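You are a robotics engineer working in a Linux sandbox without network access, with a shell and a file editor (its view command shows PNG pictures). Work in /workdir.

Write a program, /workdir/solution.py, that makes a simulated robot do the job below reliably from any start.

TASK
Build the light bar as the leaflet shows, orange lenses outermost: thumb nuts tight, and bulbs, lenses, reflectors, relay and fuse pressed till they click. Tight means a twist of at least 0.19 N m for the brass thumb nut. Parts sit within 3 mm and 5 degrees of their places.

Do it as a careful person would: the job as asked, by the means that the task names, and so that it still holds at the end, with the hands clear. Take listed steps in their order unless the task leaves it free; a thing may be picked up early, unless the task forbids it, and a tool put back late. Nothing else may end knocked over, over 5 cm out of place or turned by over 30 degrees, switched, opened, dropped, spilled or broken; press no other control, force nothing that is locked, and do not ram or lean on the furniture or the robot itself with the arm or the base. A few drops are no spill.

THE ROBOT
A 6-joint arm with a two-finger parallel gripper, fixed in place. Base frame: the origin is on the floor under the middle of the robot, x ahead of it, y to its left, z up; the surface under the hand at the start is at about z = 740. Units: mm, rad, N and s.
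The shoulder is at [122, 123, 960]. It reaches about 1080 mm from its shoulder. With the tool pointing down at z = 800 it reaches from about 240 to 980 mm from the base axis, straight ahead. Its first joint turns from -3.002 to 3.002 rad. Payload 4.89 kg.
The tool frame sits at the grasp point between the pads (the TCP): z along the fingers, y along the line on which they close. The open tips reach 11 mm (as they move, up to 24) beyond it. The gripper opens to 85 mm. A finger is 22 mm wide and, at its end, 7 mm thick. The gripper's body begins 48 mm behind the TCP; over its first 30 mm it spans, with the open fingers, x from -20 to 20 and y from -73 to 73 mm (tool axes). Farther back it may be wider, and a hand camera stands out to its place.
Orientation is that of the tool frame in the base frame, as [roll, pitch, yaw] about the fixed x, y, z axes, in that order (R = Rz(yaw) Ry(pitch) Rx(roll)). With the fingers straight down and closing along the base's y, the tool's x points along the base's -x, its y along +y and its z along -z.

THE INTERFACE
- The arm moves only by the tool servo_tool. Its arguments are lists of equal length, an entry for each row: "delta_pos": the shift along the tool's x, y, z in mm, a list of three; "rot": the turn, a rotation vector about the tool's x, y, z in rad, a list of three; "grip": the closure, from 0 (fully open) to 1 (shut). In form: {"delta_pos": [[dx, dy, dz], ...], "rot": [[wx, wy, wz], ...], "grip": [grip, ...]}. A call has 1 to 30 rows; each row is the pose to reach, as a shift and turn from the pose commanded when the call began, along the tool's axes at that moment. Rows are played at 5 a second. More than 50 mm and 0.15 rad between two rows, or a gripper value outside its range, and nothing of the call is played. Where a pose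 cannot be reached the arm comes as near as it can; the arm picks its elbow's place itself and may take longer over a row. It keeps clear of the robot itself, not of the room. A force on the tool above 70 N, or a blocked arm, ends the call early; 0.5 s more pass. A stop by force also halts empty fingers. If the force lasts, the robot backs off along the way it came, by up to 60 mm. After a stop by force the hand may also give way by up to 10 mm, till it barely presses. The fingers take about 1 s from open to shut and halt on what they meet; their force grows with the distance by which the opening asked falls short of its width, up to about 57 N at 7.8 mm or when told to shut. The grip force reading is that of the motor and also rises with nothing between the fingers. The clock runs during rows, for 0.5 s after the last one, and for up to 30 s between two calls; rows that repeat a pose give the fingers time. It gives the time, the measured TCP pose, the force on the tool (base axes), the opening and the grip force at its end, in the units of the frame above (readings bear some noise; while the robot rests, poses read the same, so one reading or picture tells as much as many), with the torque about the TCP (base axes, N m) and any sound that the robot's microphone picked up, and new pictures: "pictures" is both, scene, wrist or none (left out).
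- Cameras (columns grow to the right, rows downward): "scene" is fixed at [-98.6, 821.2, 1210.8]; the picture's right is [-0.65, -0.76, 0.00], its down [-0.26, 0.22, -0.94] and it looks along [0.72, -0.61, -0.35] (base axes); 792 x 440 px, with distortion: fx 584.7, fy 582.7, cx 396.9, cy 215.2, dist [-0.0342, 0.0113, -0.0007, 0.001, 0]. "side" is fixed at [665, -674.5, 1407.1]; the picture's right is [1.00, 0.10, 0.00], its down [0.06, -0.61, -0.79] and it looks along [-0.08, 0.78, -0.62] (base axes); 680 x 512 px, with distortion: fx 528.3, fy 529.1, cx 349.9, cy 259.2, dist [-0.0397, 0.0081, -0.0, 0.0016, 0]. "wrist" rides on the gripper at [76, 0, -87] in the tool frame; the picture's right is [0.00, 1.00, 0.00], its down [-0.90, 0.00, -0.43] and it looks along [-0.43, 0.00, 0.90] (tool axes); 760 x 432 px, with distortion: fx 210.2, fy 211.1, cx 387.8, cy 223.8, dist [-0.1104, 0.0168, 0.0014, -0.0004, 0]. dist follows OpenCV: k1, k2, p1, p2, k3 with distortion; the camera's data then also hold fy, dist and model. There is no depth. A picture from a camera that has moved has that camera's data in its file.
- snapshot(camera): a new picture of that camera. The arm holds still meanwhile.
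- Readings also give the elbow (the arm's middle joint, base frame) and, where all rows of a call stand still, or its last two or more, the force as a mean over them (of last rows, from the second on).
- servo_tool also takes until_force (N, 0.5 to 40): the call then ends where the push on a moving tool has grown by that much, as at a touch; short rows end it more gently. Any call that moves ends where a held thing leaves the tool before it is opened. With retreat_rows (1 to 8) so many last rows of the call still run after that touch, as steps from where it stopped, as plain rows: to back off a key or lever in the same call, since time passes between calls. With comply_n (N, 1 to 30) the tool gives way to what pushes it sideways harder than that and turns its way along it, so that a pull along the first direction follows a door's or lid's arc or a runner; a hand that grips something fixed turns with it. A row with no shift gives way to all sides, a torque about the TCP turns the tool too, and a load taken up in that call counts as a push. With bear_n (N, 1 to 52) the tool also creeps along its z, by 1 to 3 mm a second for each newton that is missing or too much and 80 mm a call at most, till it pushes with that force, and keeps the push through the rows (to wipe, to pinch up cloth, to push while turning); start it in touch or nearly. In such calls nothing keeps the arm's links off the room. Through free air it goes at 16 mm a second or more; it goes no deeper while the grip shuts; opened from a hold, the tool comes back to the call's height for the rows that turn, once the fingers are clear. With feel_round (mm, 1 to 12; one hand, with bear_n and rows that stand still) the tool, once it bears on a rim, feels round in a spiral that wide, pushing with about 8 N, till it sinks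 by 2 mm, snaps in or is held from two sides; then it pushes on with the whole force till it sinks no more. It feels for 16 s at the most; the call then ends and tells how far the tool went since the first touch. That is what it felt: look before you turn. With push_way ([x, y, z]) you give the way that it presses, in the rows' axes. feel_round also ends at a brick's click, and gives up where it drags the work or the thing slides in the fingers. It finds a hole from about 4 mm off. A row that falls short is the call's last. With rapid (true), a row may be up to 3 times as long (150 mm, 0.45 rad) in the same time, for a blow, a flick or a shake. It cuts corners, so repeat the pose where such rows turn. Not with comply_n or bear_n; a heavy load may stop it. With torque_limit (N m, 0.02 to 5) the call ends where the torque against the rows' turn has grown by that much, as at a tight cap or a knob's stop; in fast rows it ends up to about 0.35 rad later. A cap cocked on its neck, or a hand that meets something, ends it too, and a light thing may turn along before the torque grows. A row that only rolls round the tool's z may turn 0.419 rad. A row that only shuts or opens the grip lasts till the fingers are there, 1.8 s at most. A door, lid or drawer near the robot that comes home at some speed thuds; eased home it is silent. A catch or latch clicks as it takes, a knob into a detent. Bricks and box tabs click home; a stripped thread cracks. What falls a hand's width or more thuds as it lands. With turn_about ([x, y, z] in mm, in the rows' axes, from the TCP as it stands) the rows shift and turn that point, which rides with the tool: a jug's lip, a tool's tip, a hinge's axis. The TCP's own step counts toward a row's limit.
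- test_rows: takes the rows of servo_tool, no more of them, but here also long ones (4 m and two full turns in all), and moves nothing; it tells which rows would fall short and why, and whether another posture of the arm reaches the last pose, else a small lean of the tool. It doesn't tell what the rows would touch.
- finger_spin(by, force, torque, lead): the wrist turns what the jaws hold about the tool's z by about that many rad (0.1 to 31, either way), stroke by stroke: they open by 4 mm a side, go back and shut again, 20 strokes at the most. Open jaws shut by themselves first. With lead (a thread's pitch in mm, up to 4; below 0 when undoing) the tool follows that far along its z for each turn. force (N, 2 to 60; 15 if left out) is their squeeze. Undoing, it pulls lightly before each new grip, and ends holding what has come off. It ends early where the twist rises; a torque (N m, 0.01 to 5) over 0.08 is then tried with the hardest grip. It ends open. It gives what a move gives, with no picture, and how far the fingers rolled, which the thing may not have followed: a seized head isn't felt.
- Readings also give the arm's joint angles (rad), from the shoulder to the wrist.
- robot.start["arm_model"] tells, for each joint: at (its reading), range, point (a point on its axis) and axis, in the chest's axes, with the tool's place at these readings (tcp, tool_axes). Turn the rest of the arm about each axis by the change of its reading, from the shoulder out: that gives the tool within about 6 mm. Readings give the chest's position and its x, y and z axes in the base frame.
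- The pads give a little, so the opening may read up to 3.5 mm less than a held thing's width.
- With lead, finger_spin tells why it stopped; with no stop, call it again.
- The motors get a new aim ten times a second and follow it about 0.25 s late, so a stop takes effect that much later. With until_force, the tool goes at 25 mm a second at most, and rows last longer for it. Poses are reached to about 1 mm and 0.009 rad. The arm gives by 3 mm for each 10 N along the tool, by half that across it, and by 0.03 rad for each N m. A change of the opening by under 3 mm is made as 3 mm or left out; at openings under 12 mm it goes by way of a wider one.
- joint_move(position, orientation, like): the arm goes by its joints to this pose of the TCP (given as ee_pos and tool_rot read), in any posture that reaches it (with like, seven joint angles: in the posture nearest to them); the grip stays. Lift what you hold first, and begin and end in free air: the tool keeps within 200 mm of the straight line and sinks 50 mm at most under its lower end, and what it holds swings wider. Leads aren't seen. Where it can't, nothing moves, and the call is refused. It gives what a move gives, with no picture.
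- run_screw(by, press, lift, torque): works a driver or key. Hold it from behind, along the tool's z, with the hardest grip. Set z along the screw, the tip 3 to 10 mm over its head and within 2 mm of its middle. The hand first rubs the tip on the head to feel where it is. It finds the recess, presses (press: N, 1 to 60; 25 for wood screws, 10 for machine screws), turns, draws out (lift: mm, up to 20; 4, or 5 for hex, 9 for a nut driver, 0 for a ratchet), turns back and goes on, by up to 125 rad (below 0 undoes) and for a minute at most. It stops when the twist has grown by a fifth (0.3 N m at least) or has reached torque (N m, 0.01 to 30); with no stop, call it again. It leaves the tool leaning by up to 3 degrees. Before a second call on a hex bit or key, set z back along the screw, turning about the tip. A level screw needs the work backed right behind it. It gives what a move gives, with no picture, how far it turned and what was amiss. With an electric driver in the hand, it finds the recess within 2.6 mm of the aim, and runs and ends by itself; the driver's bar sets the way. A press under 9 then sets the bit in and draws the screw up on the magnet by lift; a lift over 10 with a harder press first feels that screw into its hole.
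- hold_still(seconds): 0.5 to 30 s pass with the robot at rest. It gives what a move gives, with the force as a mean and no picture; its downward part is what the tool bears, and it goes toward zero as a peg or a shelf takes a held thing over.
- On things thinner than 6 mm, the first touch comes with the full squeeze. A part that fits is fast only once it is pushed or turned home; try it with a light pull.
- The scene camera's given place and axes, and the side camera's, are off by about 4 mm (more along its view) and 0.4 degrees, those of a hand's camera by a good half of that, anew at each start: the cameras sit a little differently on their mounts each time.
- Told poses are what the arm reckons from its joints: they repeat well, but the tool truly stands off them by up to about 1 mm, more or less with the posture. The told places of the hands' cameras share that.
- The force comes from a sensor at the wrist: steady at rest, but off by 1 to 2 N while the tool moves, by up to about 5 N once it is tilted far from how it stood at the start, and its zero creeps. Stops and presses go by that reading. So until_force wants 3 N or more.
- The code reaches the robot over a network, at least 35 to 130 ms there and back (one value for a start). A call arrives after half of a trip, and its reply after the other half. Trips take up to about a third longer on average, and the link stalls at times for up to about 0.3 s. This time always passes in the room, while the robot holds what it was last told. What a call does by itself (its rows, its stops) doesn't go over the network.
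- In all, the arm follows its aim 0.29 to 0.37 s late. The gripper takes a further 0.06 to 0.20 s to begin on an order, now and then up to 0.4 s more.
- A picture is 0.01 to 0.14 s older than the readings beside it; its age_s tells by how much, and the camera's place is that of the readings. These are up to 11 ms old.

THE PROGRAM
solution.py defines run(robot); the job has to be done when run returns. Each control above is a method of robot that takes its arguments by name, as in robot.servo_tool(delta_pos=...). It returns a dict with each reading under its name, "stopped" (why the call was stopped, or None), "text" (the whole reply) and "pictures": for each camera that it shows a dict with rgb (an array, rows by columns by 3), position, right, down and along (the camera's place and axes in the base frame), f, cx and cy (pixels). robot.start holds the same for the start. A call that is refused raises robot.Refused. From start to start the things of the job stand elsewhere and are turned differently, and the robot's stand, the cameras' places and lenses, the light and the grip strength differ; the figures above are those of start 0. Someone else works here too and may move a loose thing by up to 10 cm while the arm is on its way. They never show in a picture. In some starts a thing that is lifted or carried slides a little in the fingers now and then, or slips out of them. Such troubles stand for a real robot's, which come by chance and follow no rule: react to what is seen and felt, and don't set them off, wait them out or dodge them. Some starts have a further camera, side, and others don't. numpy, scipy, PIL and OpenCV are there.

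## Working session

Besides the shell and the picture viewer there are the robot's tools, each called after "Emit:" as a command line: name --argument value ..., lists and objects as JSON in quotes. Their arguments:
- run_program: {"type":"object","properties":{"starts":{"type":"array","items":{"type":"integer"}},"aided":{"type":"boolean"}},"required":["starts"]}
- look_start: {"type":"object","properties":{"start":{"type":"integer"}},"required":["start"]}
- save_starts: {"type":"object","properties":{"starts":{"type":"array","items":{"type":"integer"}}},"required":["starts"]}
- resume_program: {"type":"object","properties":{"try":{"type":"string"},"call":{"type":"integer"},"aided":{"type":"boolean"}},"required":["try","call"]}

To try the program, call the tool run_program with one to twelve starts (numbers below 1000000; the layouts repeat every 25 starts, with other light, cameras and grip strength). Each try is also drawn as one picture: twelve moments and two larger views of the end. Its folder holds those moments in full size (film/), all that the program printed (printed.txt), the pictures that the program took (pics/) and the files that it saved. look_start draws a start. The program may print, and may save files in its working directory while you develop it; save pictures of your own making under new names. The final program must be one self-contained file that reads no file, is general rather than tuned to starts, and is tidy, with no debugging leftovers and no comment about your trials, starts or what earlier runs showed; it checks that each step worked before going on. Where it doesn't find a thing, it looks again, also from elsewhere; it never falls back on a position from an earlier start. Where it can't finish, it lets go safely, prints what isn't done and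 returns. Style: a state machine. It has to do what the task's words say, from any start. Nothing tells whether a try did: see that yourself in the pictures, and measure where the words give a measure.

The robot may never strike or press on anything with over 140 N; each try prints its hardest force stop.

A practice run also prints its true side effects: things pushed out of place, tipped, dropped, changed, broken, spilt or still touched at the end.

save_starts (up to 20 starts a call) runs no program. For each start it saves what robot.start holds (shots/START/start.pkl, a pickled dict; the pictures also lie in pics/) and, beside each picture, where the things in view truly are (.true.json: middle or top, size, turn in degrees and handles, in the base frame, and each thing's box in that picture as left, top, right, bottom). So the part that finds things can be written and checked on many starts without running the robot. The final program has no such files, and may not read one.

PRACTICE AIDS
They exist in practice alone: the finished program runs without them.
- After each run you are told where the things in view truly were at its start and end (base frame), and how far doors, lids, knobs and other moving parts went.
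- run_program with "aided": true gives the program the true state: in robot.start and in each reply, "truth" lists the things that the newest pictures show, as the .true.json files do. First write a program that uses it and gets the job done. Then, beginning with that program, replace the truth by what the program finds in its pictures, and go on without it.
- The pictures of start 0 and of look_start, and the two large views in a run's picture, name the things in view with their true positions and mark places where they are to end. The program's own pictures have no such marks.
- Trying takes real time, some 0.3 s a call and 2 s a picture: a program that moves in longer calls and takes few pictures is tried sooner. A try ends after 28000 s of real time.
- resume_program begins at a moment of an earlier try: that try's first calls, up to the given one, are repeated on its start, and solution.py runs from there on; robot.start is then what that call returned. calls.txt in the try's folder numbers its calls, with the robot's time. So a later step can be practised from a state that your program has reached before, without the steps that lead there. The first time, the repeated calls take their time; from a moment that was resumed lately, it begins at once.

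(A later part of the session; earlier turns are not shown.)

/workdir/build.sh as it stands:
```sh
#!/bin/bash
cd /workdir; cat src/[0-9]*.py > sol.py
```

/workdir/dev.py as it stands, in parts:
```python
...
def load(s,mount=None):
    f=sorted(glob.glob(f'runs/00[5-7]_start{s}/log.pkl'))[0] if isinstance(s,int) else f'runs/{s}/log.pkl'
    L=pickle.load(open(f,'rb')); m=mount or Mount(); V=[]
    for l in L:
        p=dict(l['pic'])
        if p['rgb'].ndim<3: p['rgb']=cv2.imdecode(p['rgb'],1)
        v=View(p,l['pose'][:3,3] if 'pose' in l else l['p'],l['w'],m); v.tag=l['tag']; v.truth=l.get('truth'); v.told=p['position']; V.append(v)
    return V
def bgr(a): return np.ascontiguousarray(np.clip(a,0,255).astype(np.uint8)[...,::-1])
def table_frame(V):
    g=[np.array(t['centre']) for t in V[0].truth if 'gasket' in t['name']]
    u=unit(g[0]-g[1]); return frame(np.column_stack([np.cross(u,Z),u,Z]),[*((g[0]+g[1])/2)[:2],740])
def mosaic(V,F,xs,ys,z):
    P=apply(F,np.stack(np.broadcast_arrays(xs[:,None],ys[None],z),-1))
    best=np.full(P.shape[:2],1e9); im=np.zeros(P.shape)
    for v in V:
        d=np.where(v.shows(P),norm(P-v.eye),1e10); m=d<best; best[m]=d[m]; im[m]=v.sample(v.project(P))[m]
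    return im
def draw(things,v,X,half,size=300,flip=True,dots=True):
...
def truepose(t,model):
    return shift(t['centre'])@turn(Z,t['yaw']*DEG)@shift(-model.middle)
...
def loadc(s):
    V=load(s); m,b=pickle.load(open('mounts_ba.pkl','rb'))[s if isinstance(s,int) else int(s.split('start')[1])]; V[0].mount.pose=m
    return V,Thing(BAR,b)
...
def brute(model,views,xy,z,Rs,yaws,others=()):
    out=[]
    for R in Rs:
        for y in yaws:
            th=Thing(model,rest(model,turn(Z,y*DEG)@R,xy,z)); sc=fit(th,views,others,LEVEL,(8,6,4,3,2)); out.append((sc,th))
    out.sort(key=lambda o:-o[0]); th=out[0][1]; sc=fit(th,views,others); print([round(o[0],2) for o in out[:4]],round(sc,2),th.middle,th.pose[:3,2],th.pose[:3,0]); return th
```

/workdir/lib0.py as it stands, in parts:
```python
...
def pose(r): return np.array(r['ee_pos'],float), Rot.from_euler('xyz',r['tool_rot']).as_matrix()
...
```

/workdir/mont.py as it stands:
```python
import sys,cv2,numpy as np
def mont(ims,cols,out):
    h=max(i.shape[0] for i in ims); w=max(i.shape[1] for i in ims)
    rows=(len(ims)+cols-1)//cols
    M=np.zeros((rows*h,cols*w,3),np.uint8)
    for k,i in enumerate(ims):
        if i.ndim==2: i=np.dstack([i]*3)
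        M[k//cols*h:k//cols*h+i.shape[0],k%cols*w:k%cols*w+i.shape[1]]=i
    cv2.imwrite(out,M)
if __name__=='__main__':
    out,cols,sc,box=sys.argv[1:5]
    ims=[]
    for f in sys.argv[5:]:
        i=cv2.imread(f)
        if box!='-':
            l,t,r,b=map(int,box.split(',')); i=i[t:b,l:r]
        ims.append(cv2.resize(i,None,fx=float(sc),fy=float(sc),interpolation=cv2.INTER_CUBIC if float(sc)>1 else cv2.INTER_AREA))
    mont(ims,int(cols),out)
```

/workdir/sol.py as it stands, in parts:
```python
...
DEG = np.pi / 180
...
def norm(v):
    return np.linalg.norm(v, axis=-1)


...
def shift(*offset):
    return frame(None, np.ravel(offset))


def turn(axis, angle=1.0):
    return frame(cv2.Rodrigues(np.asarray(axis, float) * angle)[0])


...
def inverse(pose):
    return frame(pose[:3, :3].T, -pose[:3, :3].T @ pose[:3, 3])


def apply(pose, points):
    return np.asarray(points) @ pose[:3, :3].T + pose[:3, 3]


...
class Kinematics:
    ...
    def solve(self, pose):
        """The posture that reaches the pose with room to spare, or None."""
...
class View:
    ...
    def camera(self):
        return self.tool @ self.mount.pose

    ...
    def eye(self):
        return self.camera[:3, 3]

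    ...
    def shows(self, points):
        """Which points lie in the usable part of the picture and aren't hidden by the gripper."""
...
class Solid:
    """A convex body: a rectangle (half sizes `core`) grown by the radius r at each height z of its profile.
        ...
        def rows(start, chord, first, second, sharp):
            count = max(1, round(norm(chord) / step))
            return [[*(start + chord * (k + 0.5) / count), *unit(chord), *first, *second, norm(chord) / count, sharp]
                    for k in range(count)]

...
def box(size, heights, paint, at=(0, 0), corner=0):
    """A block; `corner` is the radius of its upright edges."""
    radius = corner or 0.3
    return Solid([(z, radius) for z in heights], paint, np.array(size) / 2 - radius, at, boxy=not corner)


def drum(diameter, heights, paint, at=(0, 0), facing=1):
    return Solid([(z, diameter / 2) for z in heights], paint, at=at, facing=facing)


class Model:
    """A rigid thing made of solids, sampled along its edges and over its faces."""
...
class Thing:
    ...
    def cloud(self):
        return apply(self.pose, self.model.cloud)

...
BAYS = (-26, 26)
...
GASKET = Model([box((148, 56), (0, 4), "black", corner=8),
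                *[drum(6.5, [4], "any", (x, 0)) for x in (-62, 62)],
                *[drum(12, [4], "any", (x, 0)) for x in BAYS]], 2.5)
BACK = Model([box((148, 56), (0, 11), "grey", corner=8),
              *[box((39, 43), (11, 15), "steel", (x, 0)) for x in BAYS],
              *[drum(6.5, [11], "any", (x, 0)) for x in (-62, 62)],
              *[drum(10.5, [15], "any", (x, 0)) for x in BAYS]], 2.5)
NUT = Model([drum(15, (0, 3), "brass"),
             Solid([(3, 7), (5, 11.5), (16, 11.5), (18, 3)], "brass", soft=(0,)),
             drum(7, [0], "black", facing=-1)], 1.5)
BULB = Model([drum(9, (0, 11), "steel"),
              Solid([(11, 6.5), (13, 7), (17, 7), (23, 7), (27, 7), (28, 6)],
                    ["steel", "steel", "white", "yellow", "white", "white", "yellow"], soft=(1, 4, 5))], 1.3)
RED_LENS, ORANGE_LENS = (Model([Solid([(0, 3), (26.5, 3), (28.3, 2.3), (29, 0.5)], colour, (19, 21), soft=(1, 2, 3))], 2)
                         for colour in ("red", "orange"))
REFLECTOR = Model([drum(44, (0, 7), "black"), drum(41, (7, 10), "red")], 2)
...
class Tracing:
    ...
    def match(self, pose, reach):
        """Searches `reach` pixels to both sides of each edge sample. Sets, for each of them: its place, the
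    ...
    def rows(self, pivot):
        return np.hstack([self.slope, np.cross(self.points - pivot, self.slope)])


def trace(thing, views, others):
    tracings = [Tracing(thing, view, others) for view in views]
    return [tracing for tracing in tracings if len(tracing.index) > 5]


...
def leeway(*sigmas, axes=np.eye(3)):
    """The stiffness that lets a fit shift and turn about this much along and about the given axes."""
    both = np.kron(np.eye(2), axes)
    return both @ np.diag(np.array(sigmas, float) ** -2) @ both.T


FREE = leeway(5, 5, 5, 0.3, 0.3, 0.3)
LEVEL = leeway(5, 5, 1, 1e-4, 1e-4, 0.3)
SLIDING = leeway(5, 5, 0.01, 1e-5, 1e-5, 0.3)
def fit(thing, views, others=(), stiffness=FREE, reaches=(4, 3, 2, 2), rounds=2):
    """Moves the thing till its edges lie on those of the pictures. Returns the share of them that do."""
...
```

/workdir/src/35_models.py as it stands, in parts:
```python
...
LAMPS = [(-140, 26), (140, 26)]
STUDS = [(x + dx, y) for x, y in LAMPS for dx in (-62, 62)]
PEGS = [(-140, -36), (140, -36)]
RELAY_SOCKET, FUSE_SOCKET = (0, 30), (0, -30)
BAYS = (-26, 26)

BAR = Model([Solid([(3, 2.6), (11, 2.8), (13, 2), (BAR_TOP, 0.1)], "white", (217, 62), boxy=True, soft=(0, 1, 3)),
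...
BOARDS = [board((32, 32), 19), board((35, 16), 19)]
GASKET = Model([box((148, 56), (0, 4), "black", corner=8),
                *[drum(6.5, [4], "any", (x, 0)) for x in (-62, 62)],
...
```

View /workdir/v/a.png

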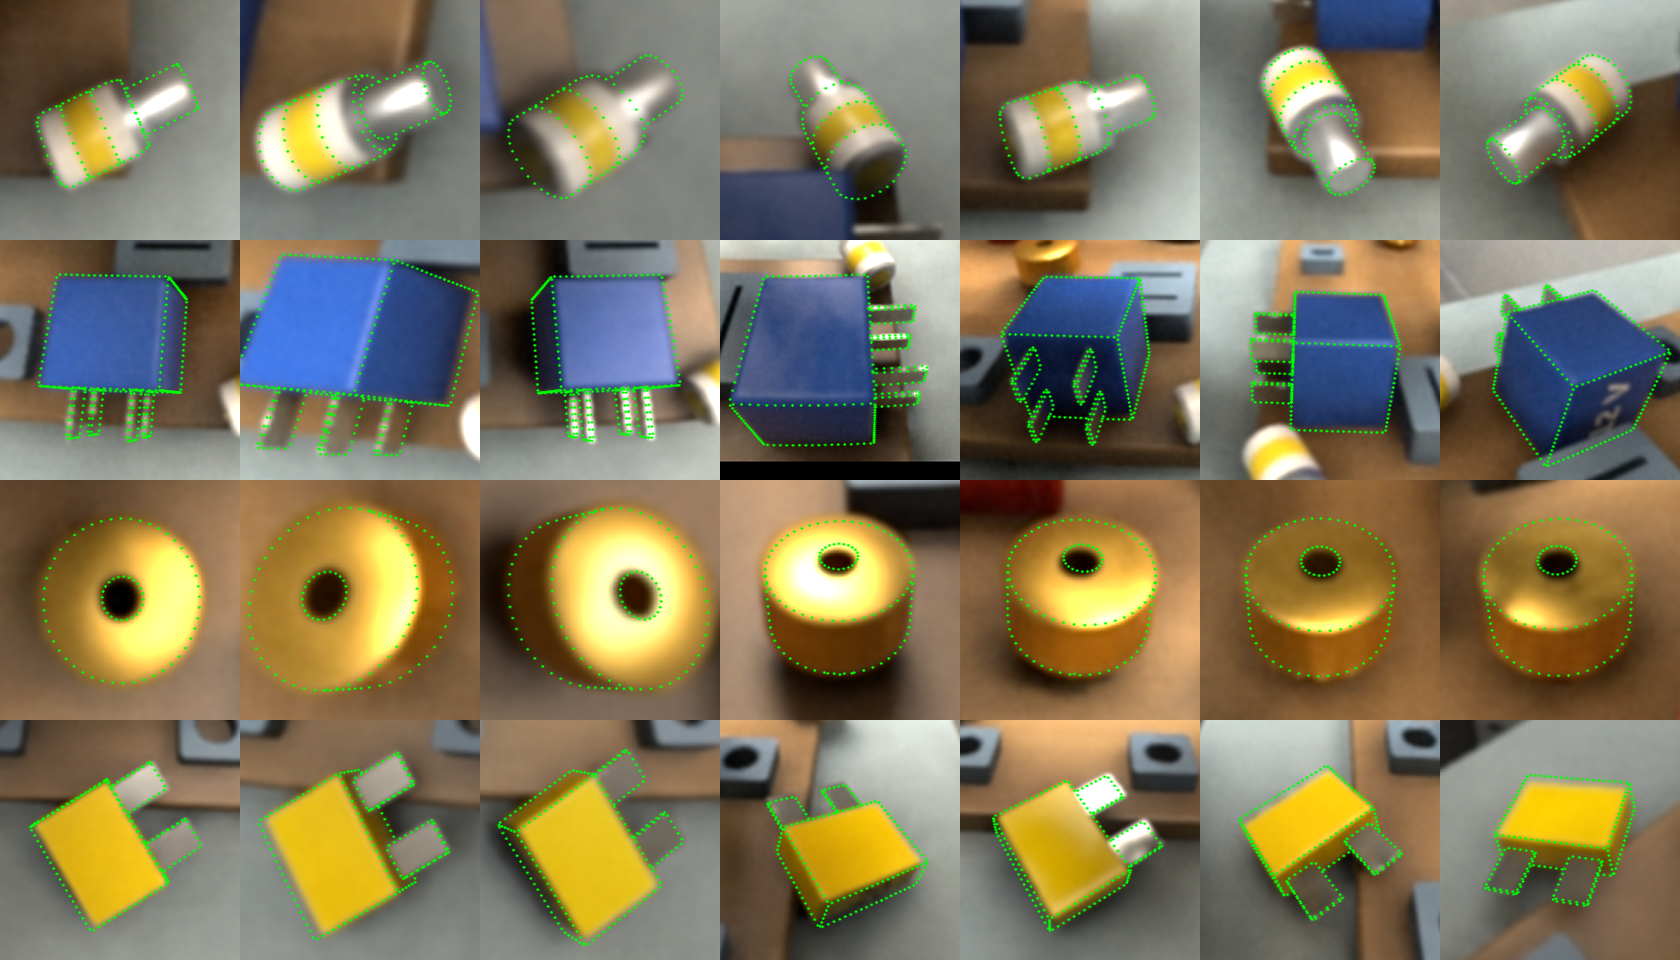

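```bash
cd /workdir && cat >> dev.py <<'E'
def shape_fit(build,par,sets,its=(3,3,2,2,2),sig=2.0):
    """sets: [thing,views,others,stiffness]"""
    par=dict(par); p0=np.array(list(par.values()),float); keys=list(par)
    for reach in its:
        M=build(**par); D=[]
        for k in keys:
            for e in (1e-3,-1e-3):
                M2=build(**{**par,k:par[k]+e})
                if M2.points.shape==M.points.shape and np.abs(M2.points-M.points).max()<.01: D.append((M2.points-M.points)/e); break
            else: D.append(0*M.points)
        D=np.array(D); H=np.eye(len(keys))/sig**2; g=-H@(np.array(list(par.values()))-p0); sc=[]
        for th,V,O,K in sets:
            th.model=M; sc.append(fit(th,V,O,K,(reach,2)))
            T=[t.match(th.pose,reach) for t in trace(th,V,O)]
            if not T: continue
            A=np.vstack([np.hstack([np.einsum('nk,pnk->np',t.slope@th.pose[:3,:3],D[:,t.index]),t.rows(th.middle)]) for t in T]); b=np.concatenate([t.offset for t in T]); w=np.concatenate([t.weight for t in T])
            n=len(keys); N=(A.T*w)@A; r=(A.T*w)@b; N[n:,n:]+=K; Ni=np.linalg.inv(N[n:,n:])
            H+=N[:n,:n]-N[:n,n:]@Ni@N[n:,:n]; g+=r[:n]-N[:n,n:]@Ni@r[n:]
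        d=np.linalg.solve(H,g)
        for k,x in zip(keys,d): par[k]+=x*1.3
        print(round(np.mean(sc),3),end=' ')
    sd=np.sqrt(np.diag(np.linalg.inv(H)))
    print(' '.join(f'{k}={v:.2f}({s:.2f})' for (k,v),s in zip(par.items(),sd))); M=build(**par)
    for s in sets: s[0].model=M
    return M
def nearest(V,X,n=4):
    W=[v for v in V if v.shows(np.array(X,float))]; return sorted(W,key=lambda v:norm(v.eye-X))[:n]
E
cat > t3.py <<'E'
from dev import *
V,bar=loadc('004_start0'); P=pickle.load(open('close1.pkl','rb'))
G=lambda tag:[v for v in V if v.tag==tag]
def bulb(z0,r0,z1,z2,ya,yb,z3,R,rt,zt):
    return Model([drum(2*r0,(z0,z1),'steel'),Solid([(z1,6.4),(z2,R),(ya,R),(yb,R),(z3,R),(zt,rt)],'white',soft=(1,4,5))],1.3)
S=[[Thing(BULB,P['bulb']),G('bulb'),(),FREE]]
shape_fit(bulb,dict(z0=0,r0=4.5,z1=11,z2=13,ya=17,yb=23,z3=27,R=7,rt=6,zt=28),S); print(S[0][0].pose)
def relay(w,z1,z2,bw,bx,by,z0):
    return Model([box((w,w),(z1,z2),'blue'),*[box((bw,.8),(z0,z1),'steel',(x*bx,y*by)) for x in(-1,1) for y in (-1,1)]],1.5)
S=[[Thing(BULB,P['relay']),G('bulb'),(),FREE]]
shape_fit(relay,dict(w=28,z1=11,z2=37,bw=6.3,bx=7,by=7,z0=0),S); print(S[0][0].pose)
def fuse(w,t,z1,z2,bw,bx,z0):
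    return Model([box((w,t),(z1,z2),'blue'),*[box((bw,.8),(z0,z1),'steel',(x*bx,0)) for x in(-1,1)]],1.5)
S=[[Thing(BULB,P['fuse']),G('fuse'),(),FREE]]
shape_fit(fuse,dict(w=29,t=9,z1=12,z2=33,bw=8,bx=8.5,z0=0),S); print(S[0][0].pose, S[0][0].cloud[:,2].min())
def nut(R,z1,z2,rt):
    return Model([drum(15,(0,3),'b'),Solid([(3,7),(z1,R),(z2,R),(18,rt)],'b',soft=(0,))],1.5)
S=[[Thing(NUT,shift(604,490.2,749.5)),G('nut'),(),LEVEL]]
shape_fit(nut,dict(R=11.5,z1=5,z2=17,rt=3),S); print(S[0][0].pose)
I=np.eye(4); S={}
S['l']=(brute(RED_LENS,G('lens'),(659,515),749,[I],[-90]),G('lens'),45)
S['b']=(brute(BACK,G('back'),(751,-182),749,[I],[-93]),G('back'),85)
S['r']=(brute(REFLECTOR,G('refl'),G('refl')[0].tool[:2,3]-(76,0),749,[I],[0]),G('refl'),34)
pickle.dump({k:v[0].pose for k,v in S.items()},open('close2.pkl','wb'))
ims=[draw([t],v,t.middle,h,240) for t,W,h in S.values() for v in W]
V,_=loadc('004_start1'); W=G('nutup'); t=brute(NUT,W,W[0].tool[:2,3]-(76,0),749,[turn(X,np.pi)],[0])
ims+=[draw([t],v,t.middle,22,240) for v in W]
mont(ims,7,'v/a.png')
E
python t3.py
```

```text
0.365 0.403 0.406 0.407 0.407 z0=0.66(0.78) r0=4.80(0.08) z1=10.20(0.79) z2=13.41(1.27) ya=17.14(0.78) yb=23.37(0.78) z3=26.62(1.05) R=6.88(0.05) rt=6.51(0.17) zt=27.59(0.78)
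[[ -0.91   0.02  -0.42 546.73]
 [ -0.42  -0.     0.91 404.54]
 [  0.02   1.     0.01 755.59]
 [  0.     0.     0.     1.  ]]
0.402 0.476 0.474 0.476 0.476 w=27.28(0.03) z1=11.19(1.13) z2=36.85(1.13) bw=6.10(0.10) bx=7.15(0.05) by=6.99(0.03) z0=-0.04(1.13)
[[ -0.01  -0.     1.   528.76]
 [  0.     1.     0.   457.98]
 [ -1.     0.    -0.01 762.98]
 [  0.     0.     0.     1.  ]]
0.564 0.652 0.652 0.651 0.651 w=28.74(0.06) t=8.06(0.12) z1=12.40(1.13) z2=32.83(1.13) bw=7.86(0.06) bx=8.43(0.03) z0=-0.22(1.13)
[[  -0.82   -0.29   -0.49  540.31]
 [  -0.52    0.01    0.86 -181.27]
 [  -0.25    0.96   -0.16  753.4 ]
 [   0.      0.      0.      1.  ]] 740.7557799203266
0.447 0.513 0.516 0.517 0.518 R=11.74(0.03) z1=6.11(0.10) z2=17.57(0.08) rt=3.36(0.04)
[[  1.    -0.03  -0.   604.23]
 [  0.03   1.    -0.   489.9 ]
 [  0.     0.     1.   749.01]
 [  0.     0.     0.     1.  ]]
[np.float64(0.52)] 0.53 [659.17 514.82 763.46] [-0.   -0.01  1.  ] [-0.   -1.   -0.01]
[np.float64(0.33)] 0.42 [ 749.78 -182.53  752.52] [ 0.09 -0.05  0.99] [-0.07 -1.   -0.04]
[np.float64(0.03)] 0.03 [ 382.23 -100.86  753.02] [ 0.03 -0.11  0.99] [ 1.    0.06 -0.02]
[np.float64(0.22)] 0.23 [588.48 -42.25 758.6 ] [ 0.01 -0.02 -1.  ] [ 1.   -0.08  0.02]/workdir/dev.py:26: RuntimeWarning: divide by zero encountered in scalar divide
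  im=cv2.warpAffine(v.rgb,M,(size,size),flags=cv2.INTER_CUBIC); im=bgr(im*min(2.2,120/im.mean()))
```

View /workdir/v/a.png

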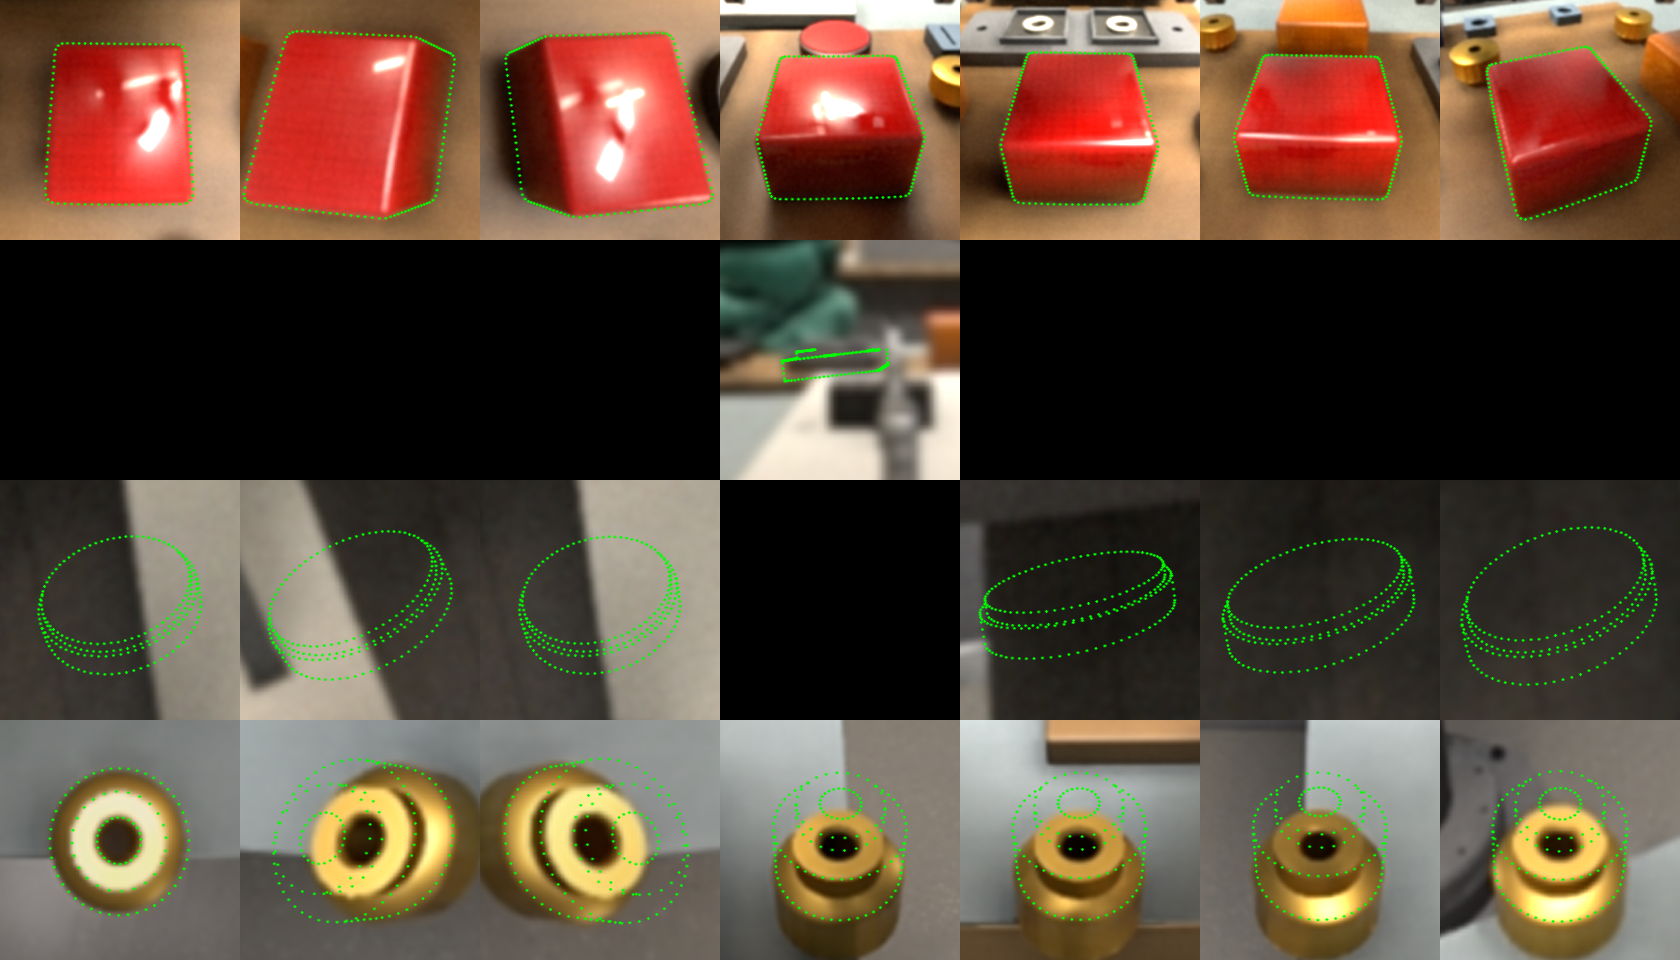

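```bash
cd /workdir && cat > t3.py <<'E'
from dev import *
V,bar=loadc('004_start0'); V1,_=loadc('004_start1')
G=lambda tag:[v for v in V if v.tag==tag]
def aim(W):
    A=sum(np.eye(3)-np.outer(v.camera[:3,2],v.camera[:3,2]) for v in W); return np.linalg.solve(A,sum((np.eye(3)-np.outer(v.camera[:3,2],v.camera[:3,2]))@v.eye for v in W))
print(aim(G('refl')[3:]),aim(G('back')[3:]))
def nut(R,z1,z2,rt,rc,zc,rh):
    return Model([drum(2*rc,(0,zc),'b'),Solid([(zc,rc),(z1,R),(z2,R),(18,rt)],'b',soft=(0,)),drum(2*rh,[0],'k',facing=-1)],1.5)
W=[v for v in V1 if v.tag=='nutup']
S=[[Thing(NUT,shift(604,490.2,749.3)),G('nut'),(),LEVEL],[Thing(NUT,shift(588.5,-42.3,758.3)@turn(X,np.pi)),W,(),LEVEL]]
shape_fit(nut,dict(R=11.7,z1=6,z2=17.5,rt=3.3,rc=7.5,zc=5,rh=3.5),S); print(S[0][0].pose[:3,3],S[1][0].pose[:3,3])
ims=[draw([S[1][0]],v,S[1][0].middle,20,240) for v in W]
def lens(a,b,r,z1,z2,r2):
    return Model([Solid([(0,r),(z1,r),(z2,r2),(29,.3)],'r',(a-r,b-r),soft=(1,2,3))],2)
S=[[Thing(NUT,shift(659.2,514.8,749.3)@turn(Z,-np.pi/2)),G('lens'),(),LEVEL]]
shape_fit(lens,dict(a=22,b=24,r=3,z1=26.5,z2=28.3,r2=2.3),S); print(S[0][0].pose[:3,3])
I=np.eye(4)
t=brute(REFLECTOR,G('refl'),aim(G('refl')[3:])[:2],749,[I],[0]); ims+=[draw([t],v,t.middle,34,240) for v in G('refl')]
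mont(ims,7,'v/a.png')
t=Thing(BACK,shift(740,515,749.3)@turn(Z,-np.pi/2))
mont([draw([t] if i>9 else [],v,t.middle,85,560)[100:460] if i in (0,3,4,5) else draw([],v,t.middle,85,560)[100:460] for i,v in enumerate(G('back')) if i!=1],3,'v/b.png')
E
python t3.py
```

```text
[554.46 -99.11 869.56] [739.93 516.6  793.22]
0.479 0.601 0.605 0.606 0.607 R=11.93(0.02) z1=5.91(0.07) z2=17.63(0.07) rt=3.35(0.04) rc=8.03(0.03) zc=5.30(0.10) rh=4.20(0.04)
[604.31 489.87 749.05] [588.44 -42.18 757.79]
0.518 0.524 0.522 0.517 0.526 a=21.87(0.04) b=24.02(0.04) r=2.67(0.16) z1=25.87(0.23) z2=27.56(0.16) r2=1.69(0.19)
[659.15 514.79 749.55]
[np.float64(0.05)] 0.05 [554.68 -99.42 752.6 ] [-0.02 -0.02  1.  ] [ 0.99 -0.15  0.02]
```

View /workdir/v/a.png

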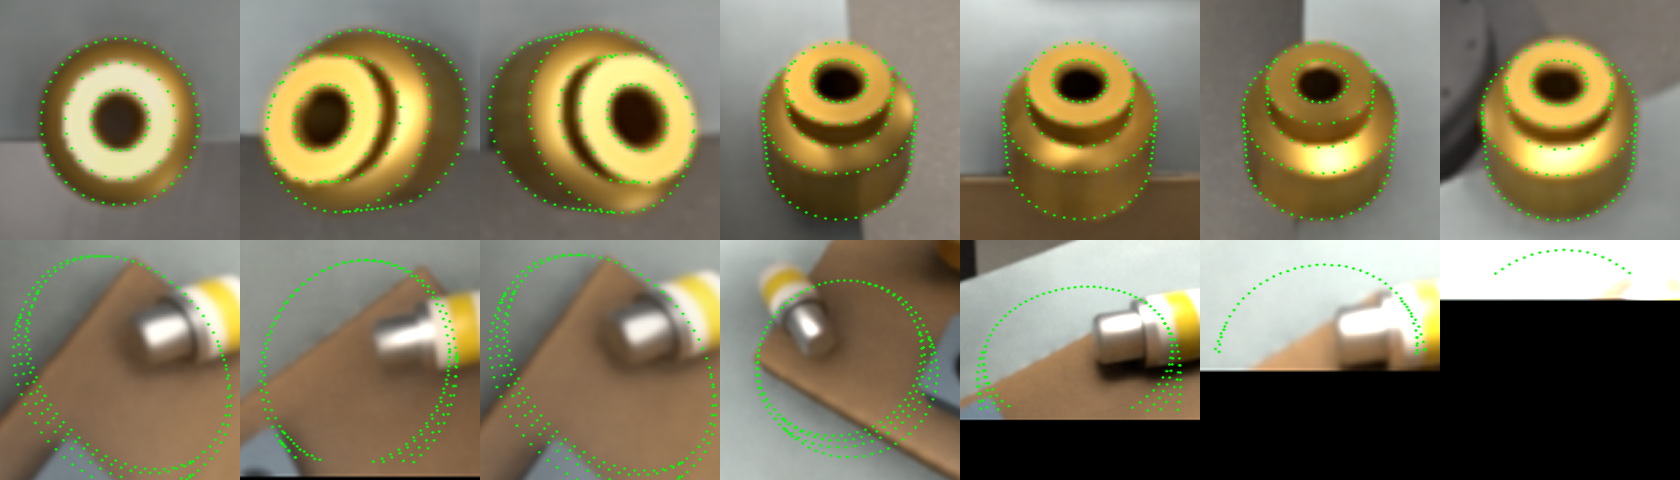

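View /workdir/v/b.png

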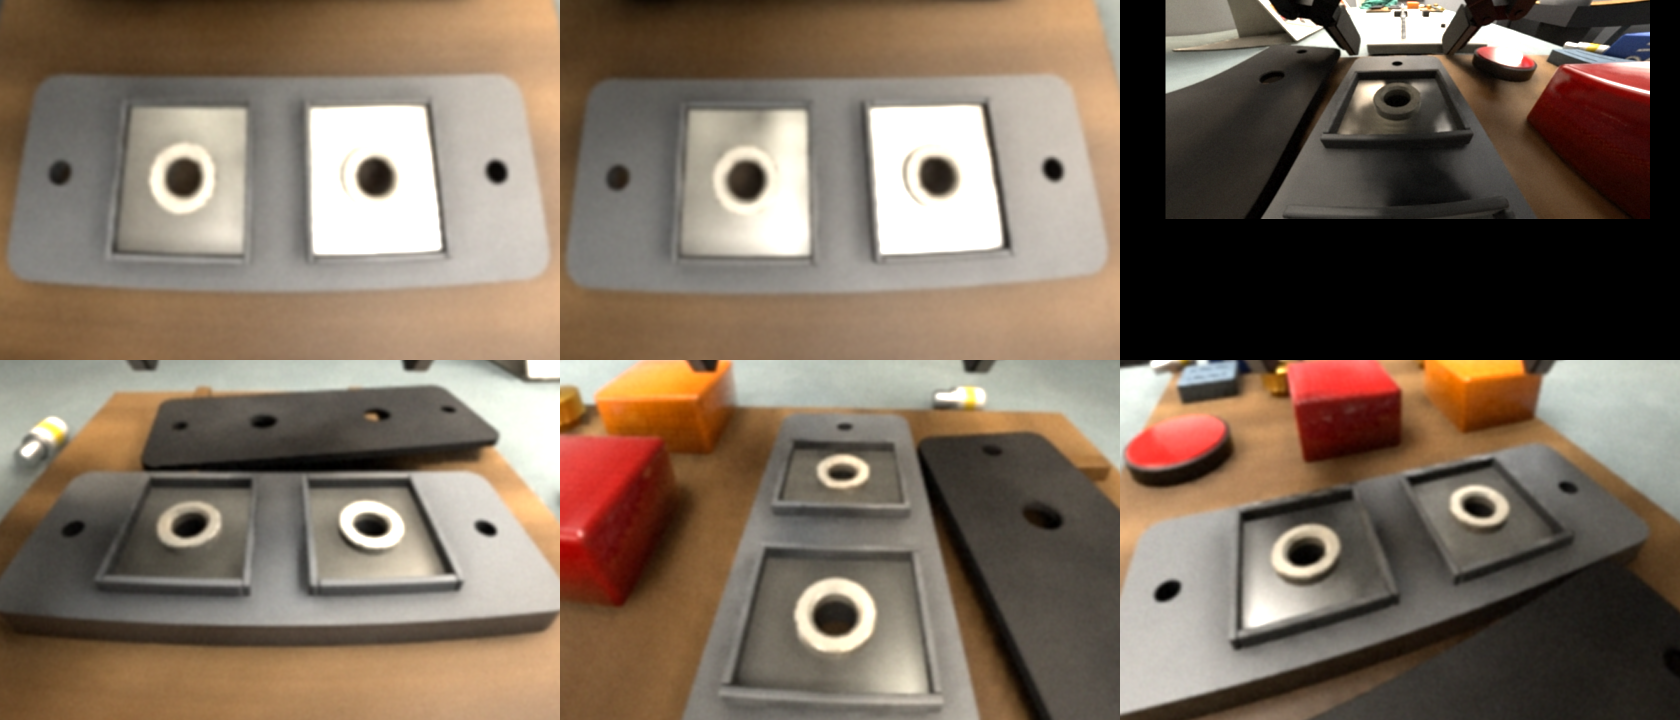

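```bash
cd /workdir && cat > t3.py <<'E'
from dev import *
V,bar=loadc('004_start0')
G=lambda tag:[v for v in V if v.tag==tag]
def back(L,W,c,zp,rx,ry,zr,t,Ds,ds,zs,dh):
    so=[box((L,W),(0,zp),'g',corner=c)]
    for x in BAYS:
        for s in (-1,1): so+=[box((t,ry),(zp,zr),'g',(x+s*(rx-t)/2,0)),box((rx-2*t,t),(zp,zr),'g',(x,s*(ry-t)/2))]
        so+=[drum(Ds,(zp,zs),'s',(x,0)),drum(ds,[zs],'k',(x,0))]
    return Model(so+[drum(dh,[zp],'k',(x,0)) for x in(-62,62)],2.5)
K=leeway(5,5,.01,1e-5,1e-5,.3)
S=[[Thing(BACK,shift(740,515,749.3)@turn(Z,-np.pi/2)),G('back'),(),K]]
shape_fit(back,dict(L=148,W=56,c=8,zp=10,rx=39,ry=43,zr=15,t=1.6,Ds=17,ds=10.5,zs=13,dh=6.5),S,(5,4,3,2,2,2)); print(S[0][0].pose[:3,3])
t=S[0][0]; ims=[draw([t],v,t.middle,85,560)[100:460] for v in G('back')[4:]]
bk=t
def refl(D,z1,d,z2,z0): return Model([drum(D,(z0,z1),'k'),drum(d,(z1,z2),'r')],2)
W=nearest(V,(659,442,754),6)
S=[[Thing(REFLECTOR,shift(659,442,749.3)),W,[Thing(RED_LENS,shift(659.2,514.8,749.3)@turn(Z,-np.pi/2))],K]]
shape_fit(refl,dict(D=44,z1=8,d=40,z2=10,z0=0),S,(5,4,3,2,2,2)); t=S[0][0]
ims2=[draw([t],v,t.middle,34,280) for v in W]
S=[]
for s in (0,2,5,8,11,13):
    U,_=loadc(s)
    for t in U[0].truth:
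        if 'gasket' in t['name']: S.append([Thing(GASKET,truepose(t,GASKET)),nearest(U,t['centre'],4),(),LEVEL])
def gask(L,W,c,dh,db): return Model([box((L,W),(0,4),'k',corner=c),*[drum(dh,[4],'k',(x,0)) for x in(-62,62)],*[drum(db,[4],'k',(x,0)) for x in BAYS]],2.5)
shape_fit(gask,dict(L=148,W=56,c=8,dh=6.5,db=12),S); print([s[0].pose[2,3].round(1) for s in S])
U,_=loadc(7); F=table_frame(U)
im=mosaic([v for v in U if v.tag=='survey'],F,np.arange(60,-330,-0.5),np.r_[np.arange(470,230,-.5),np.arange(-230,-470,-.5)],12)
U,_=loadc(0); F=table_frame(U)
im2=mosaic([v for v in U if v.tag=='survey'],F,np.arange(60,-330,-0.5),np.r_[np.arange(470,230,-.5),np.arange(-230,-470,-.5)],12)
cv2.imwrite('v/b.png',bgr(np.hstack([im,im2])))
cv2.imwrite('v/a.png',np.vstack([np.hstack(ims),np.hstack(ims2)]))
E
python t3.py
```

```text
0.376 0.479 0.526 0.533 0.537 0.538 L=148.02(0.05) W=56.06(0.02) c=6.70(0.10) zp=9.76(0.02) rx=37.56(0.02) ry=41.48(0.02) zr=14.60(0.02) t=1.42(0.01) Ds=17.98(0.03) ds=11.07(0.05) zs=13.18(0.03) dh=6.94(0.07)
[740.3  514.87 749.2 ]
0.474 0.548 0.55 0.553 0.559 0.559 D=43.61(0.04) z1=7.74(0.03) d=39.66(0.04) z2=9.67(0.03) z0=-0.97(0.06)
0.708 0.723 0.723 0.723 0.722 L=148.22(0.05) W=56.40(0.03) c=7.10(0.11) dh=7.46(0.06) db=12.52(0.05)
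[np.float64(757.0), np.float64(756.9), np.float64(757.5), np.float64(757.5), np.float64(757.4), np.float64(756.8), np.float64(756.7), np.float64(756.4), np.float64(755.9), np.float64(756.2), np.float64(757.7), np.float64(757.5)]
```

View /workdir/v/a.png

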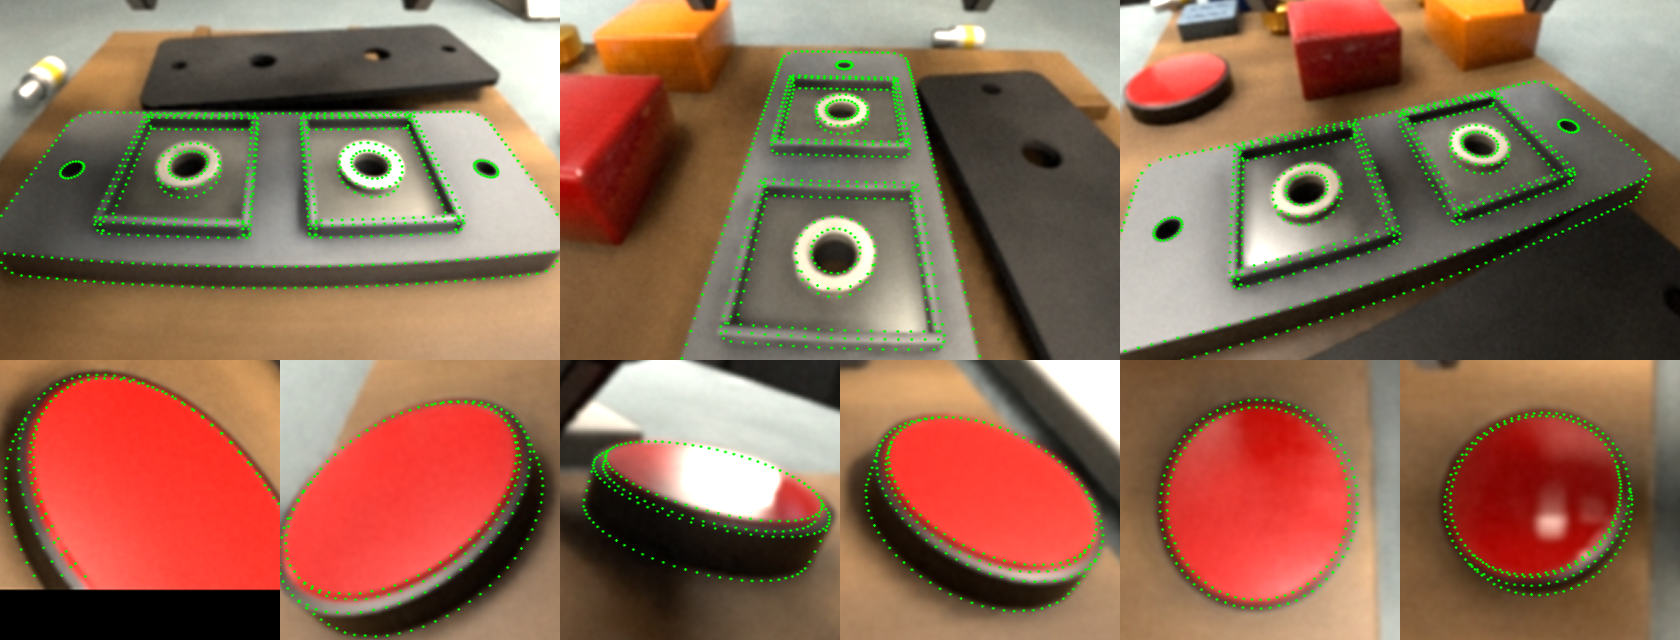

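View /workdir/v/b.png

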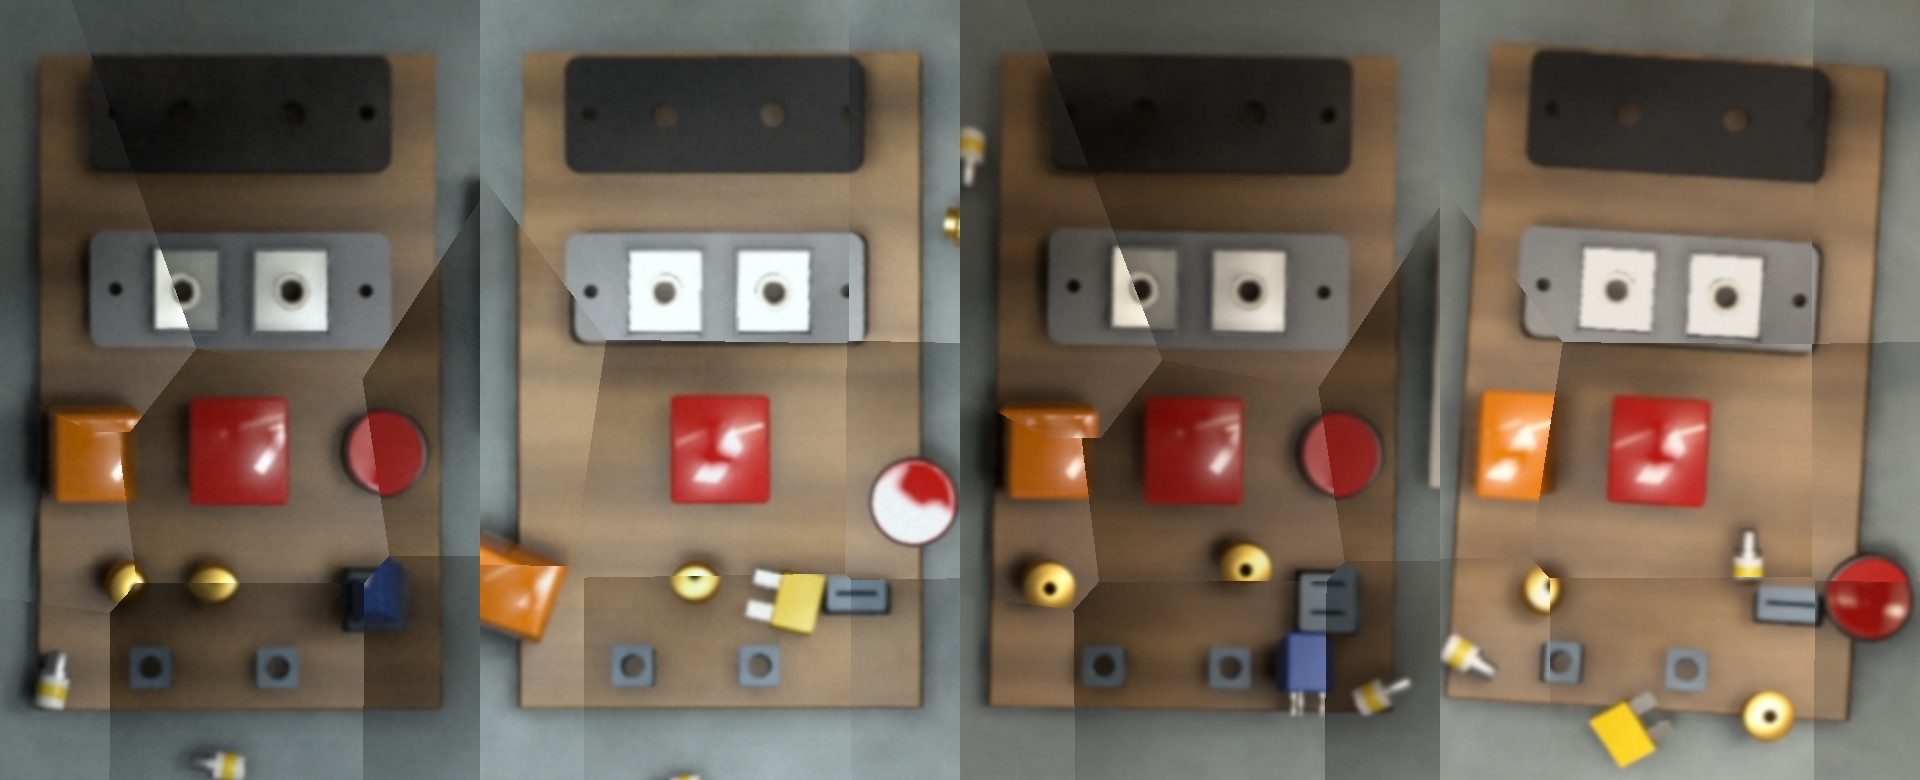

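```bash
cd /workdir && python - <<'E'
s=open('src/35_models.py').read()
s=s[:s.index('GASKET = Model')]+'''GASKET = Model([box((148, 56), (0, 4), "black", corner=7),
                *[drum(7.4, [4], "any", (x, 0)) for x in HOLES],
                *[drum(12.5, [4], "any", (x, 0)) for x in BAYS]], 2.5)
BACK = Model([box((148, 56), (0, 9.8), "grey", corner=7),
              *[box((1.4, 41.5), (9.8, 14.6), "grey", (x + dx, 0)) for x in BAYS for dx in (-18.1, 18.1)],
              *[box((34.8, 1.4), (9.8, 14.6), "grey", (x, y)) for x in BAYS for y in (-20, 20)],
              *[box((34.8, 38.6), [9.8], "steel", (x, 0)) for x in BAYS],
              *[drum(18, (9.8, 13.2), "steel", (x, 0)) for x in BAYS],
              *[drum(11, [13.2], "any", (x, 0)) for x in BAYS],
              *[drum(7, [9.8], "any", (x, 0)) for x in HOLES]], 2.5)
NUT = Model([drum(16, (0, 4), "brass"),
             Solid([(4, 8), (6, 11.8), (17.6, 11.8), (18, 3.3)], ["brass"] * 4 + ["any"]),
             drum(8.2, [0], "any", facing=-1)], 1.5)
BULB = Model([Solid([(0, 4), (1, 4.8), (10, 4.8)], "steel", soft=(0,)),
              Solid([(10, 6.3), (13, 6.9), (17, 6.9), (23.2, 6.9), (26.6, 6.9), (27.6, 6.3)],
                    ["steel", "steel", "white", "yellow", "white", "white", "white"], soft=(1, 4, 5)),
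              drum(9.5, [27.6], "yellow")], 1.3)
RED_LENS, ORANGE_LENS = (Model([Solid([(0, 2.7), (26, 2.7), (27.7, 1.7), (28.6, 0.3)], colour, (19.2, 21.3),
                                      soft=(1, 2, 3))], 2) for colour in ("red", "orange"))
REFLECTOR = Model([Solid([(0, 21.9), (7.8, 21.9), (9.7, 19.8)], ["black"] * 3 + ["red"])], 2)
RELAY = Model([box((27.4, 27.4), (11.2, 36.9), "blue"),
               *[box((6.2, 0.8), (0, 11.2), "steel", (x, y)) for x in (-7, 7) for y in (-7, 7)]], 1.5)
FUSE = Model([box((28.8, 8.4), (12.6, 33), "yellow"),
              *[box((8, 0.8), (0, 12.6), "steel", (x, 0)) for x in (-8.4, 8.4)]], 1.5)


'''
s=s.replace("BAYS = (-26, 26)\n","").replace("STUDS = [(x + dx, y) for x, y in LAMPS for dx in (-62, 62)]","HOLES, BAYS = (-62, 62), (-26, 26)\nSTUDS = [(x + dx, y) for x, y in LAMPS for dx in HOLES]")
open('src/35_models.py','w').write(s)
E
./build.sh; cat > t3.py <<'E'
from dev import *
def bd(W,L,T,hx,hy,hw,hl,hz,b1,b2,by,bw,bz,d):
    return Model([box((W,L),(0,T),'w'),box((hw,hl),(T,hz),'g',(hx,hy),2),*[box((bw,bw),(T,bz),'g',(x,by),2) for x in (b1,b2)],*[drum(d,[bz],'k',(x,by)) for x in (b1,b2)]],3)
for k,(hw,hl) in enumerate(((32,32),(35,16))):
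    S=[]
    for s in (0,2,5,8,11,13,'004_start0'):
        U,bar=loadc(s); TT=U[0].truth or loadc(0)[0][0].truth
        t=[t for t in TT if 'gasket' in t['name']][k]
        P=shift(*t['centre'][:2],bar.pose[2,3])@turn(Z,t['yaw']*DEG)@shift(0,-135,0)
        S.append([Thing(BOARDS[k],P),nearest(U,apply(P,[0,-80,0]),6 if s!='004_start0' else 20),[Thing(GASKET,truepose(t,GASKET))],SLIDING])
        fit(S[-1][0],S[-1][1],S[-1][2],SLIDING,(8,6,4))
        S[-1][0].g=S[-1][2][0]
    shape_fit(bd,dict(W=198,L=324,T=9,hx=68,hy=-105,hw=hw,hl=hl,hz=21,b1=-43,b2=19,by=-139,bw=20,bz=17,d=11),S,(5,4,3,2,2,2))
    print([(inverse(s[0].pose)@s[0].g.pose)[:2,3].round(1).tolist() for s in S])
    if k==0: B=S[-1][0]
V,bar=loadc('004_start0'); W=[v for v in V if v.tag=='back'][4:6]
R=Thing(Model([box((8,56),(9,17),'w',(x,135)) for x in(-45,45)],2),B.pose)
mont([draw([R,B],v,apply(B.pose,[0,135,9]),100,800)[250:550] for v in W],2,'v/a.png')
E
python t3.py
```

```text
0.52 0.408 0.397 0.4 0.403 0.404 W=199.55(0.03) L=335.32(0.14) T=8.37(0.02) hx=68.06(0.02) hy=-113.14(0.08) hw=31.66(0.03) hl=30.54(0.07) hz=20.53(0.03) b1=-42.97(0.03) b2=18.97(0.03) by=-146.04(0.08) bw=19.56(0.03) bz=16.71(0.03) d=12.42(0.14)
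[[-0.9, 132.9], [-0.2, 133.6], [-1.9, 131.9], [-0.5, 132.2], [-0.7, 134.5], [-0.0, 133.8], [-0.2, 134.0]]
0.521 0.412 0.403 0.413 0.421 0.426 W=199.88(0.04) L=334.44(0.12) T=8.28(0.02) hx=68.10(0.04) hy=-112.48(0.07) hw=33.61(0.08) hl=12.38(0.08) hz=21.91(0.06) b1=-42.89(0.03) b2=19.24(0.04) by=-145.18(0.07) bw=19.41(0.03) bz=16.69(0.04) d=13.38(0.10)
[[-0.1, 132.8], [-0.2, 132.4], [-0.3, 134.1], [-0.4, 132.6], [-0.2, 133.0], [-0.2, 131.8], [-0.6, 134.9]]
```

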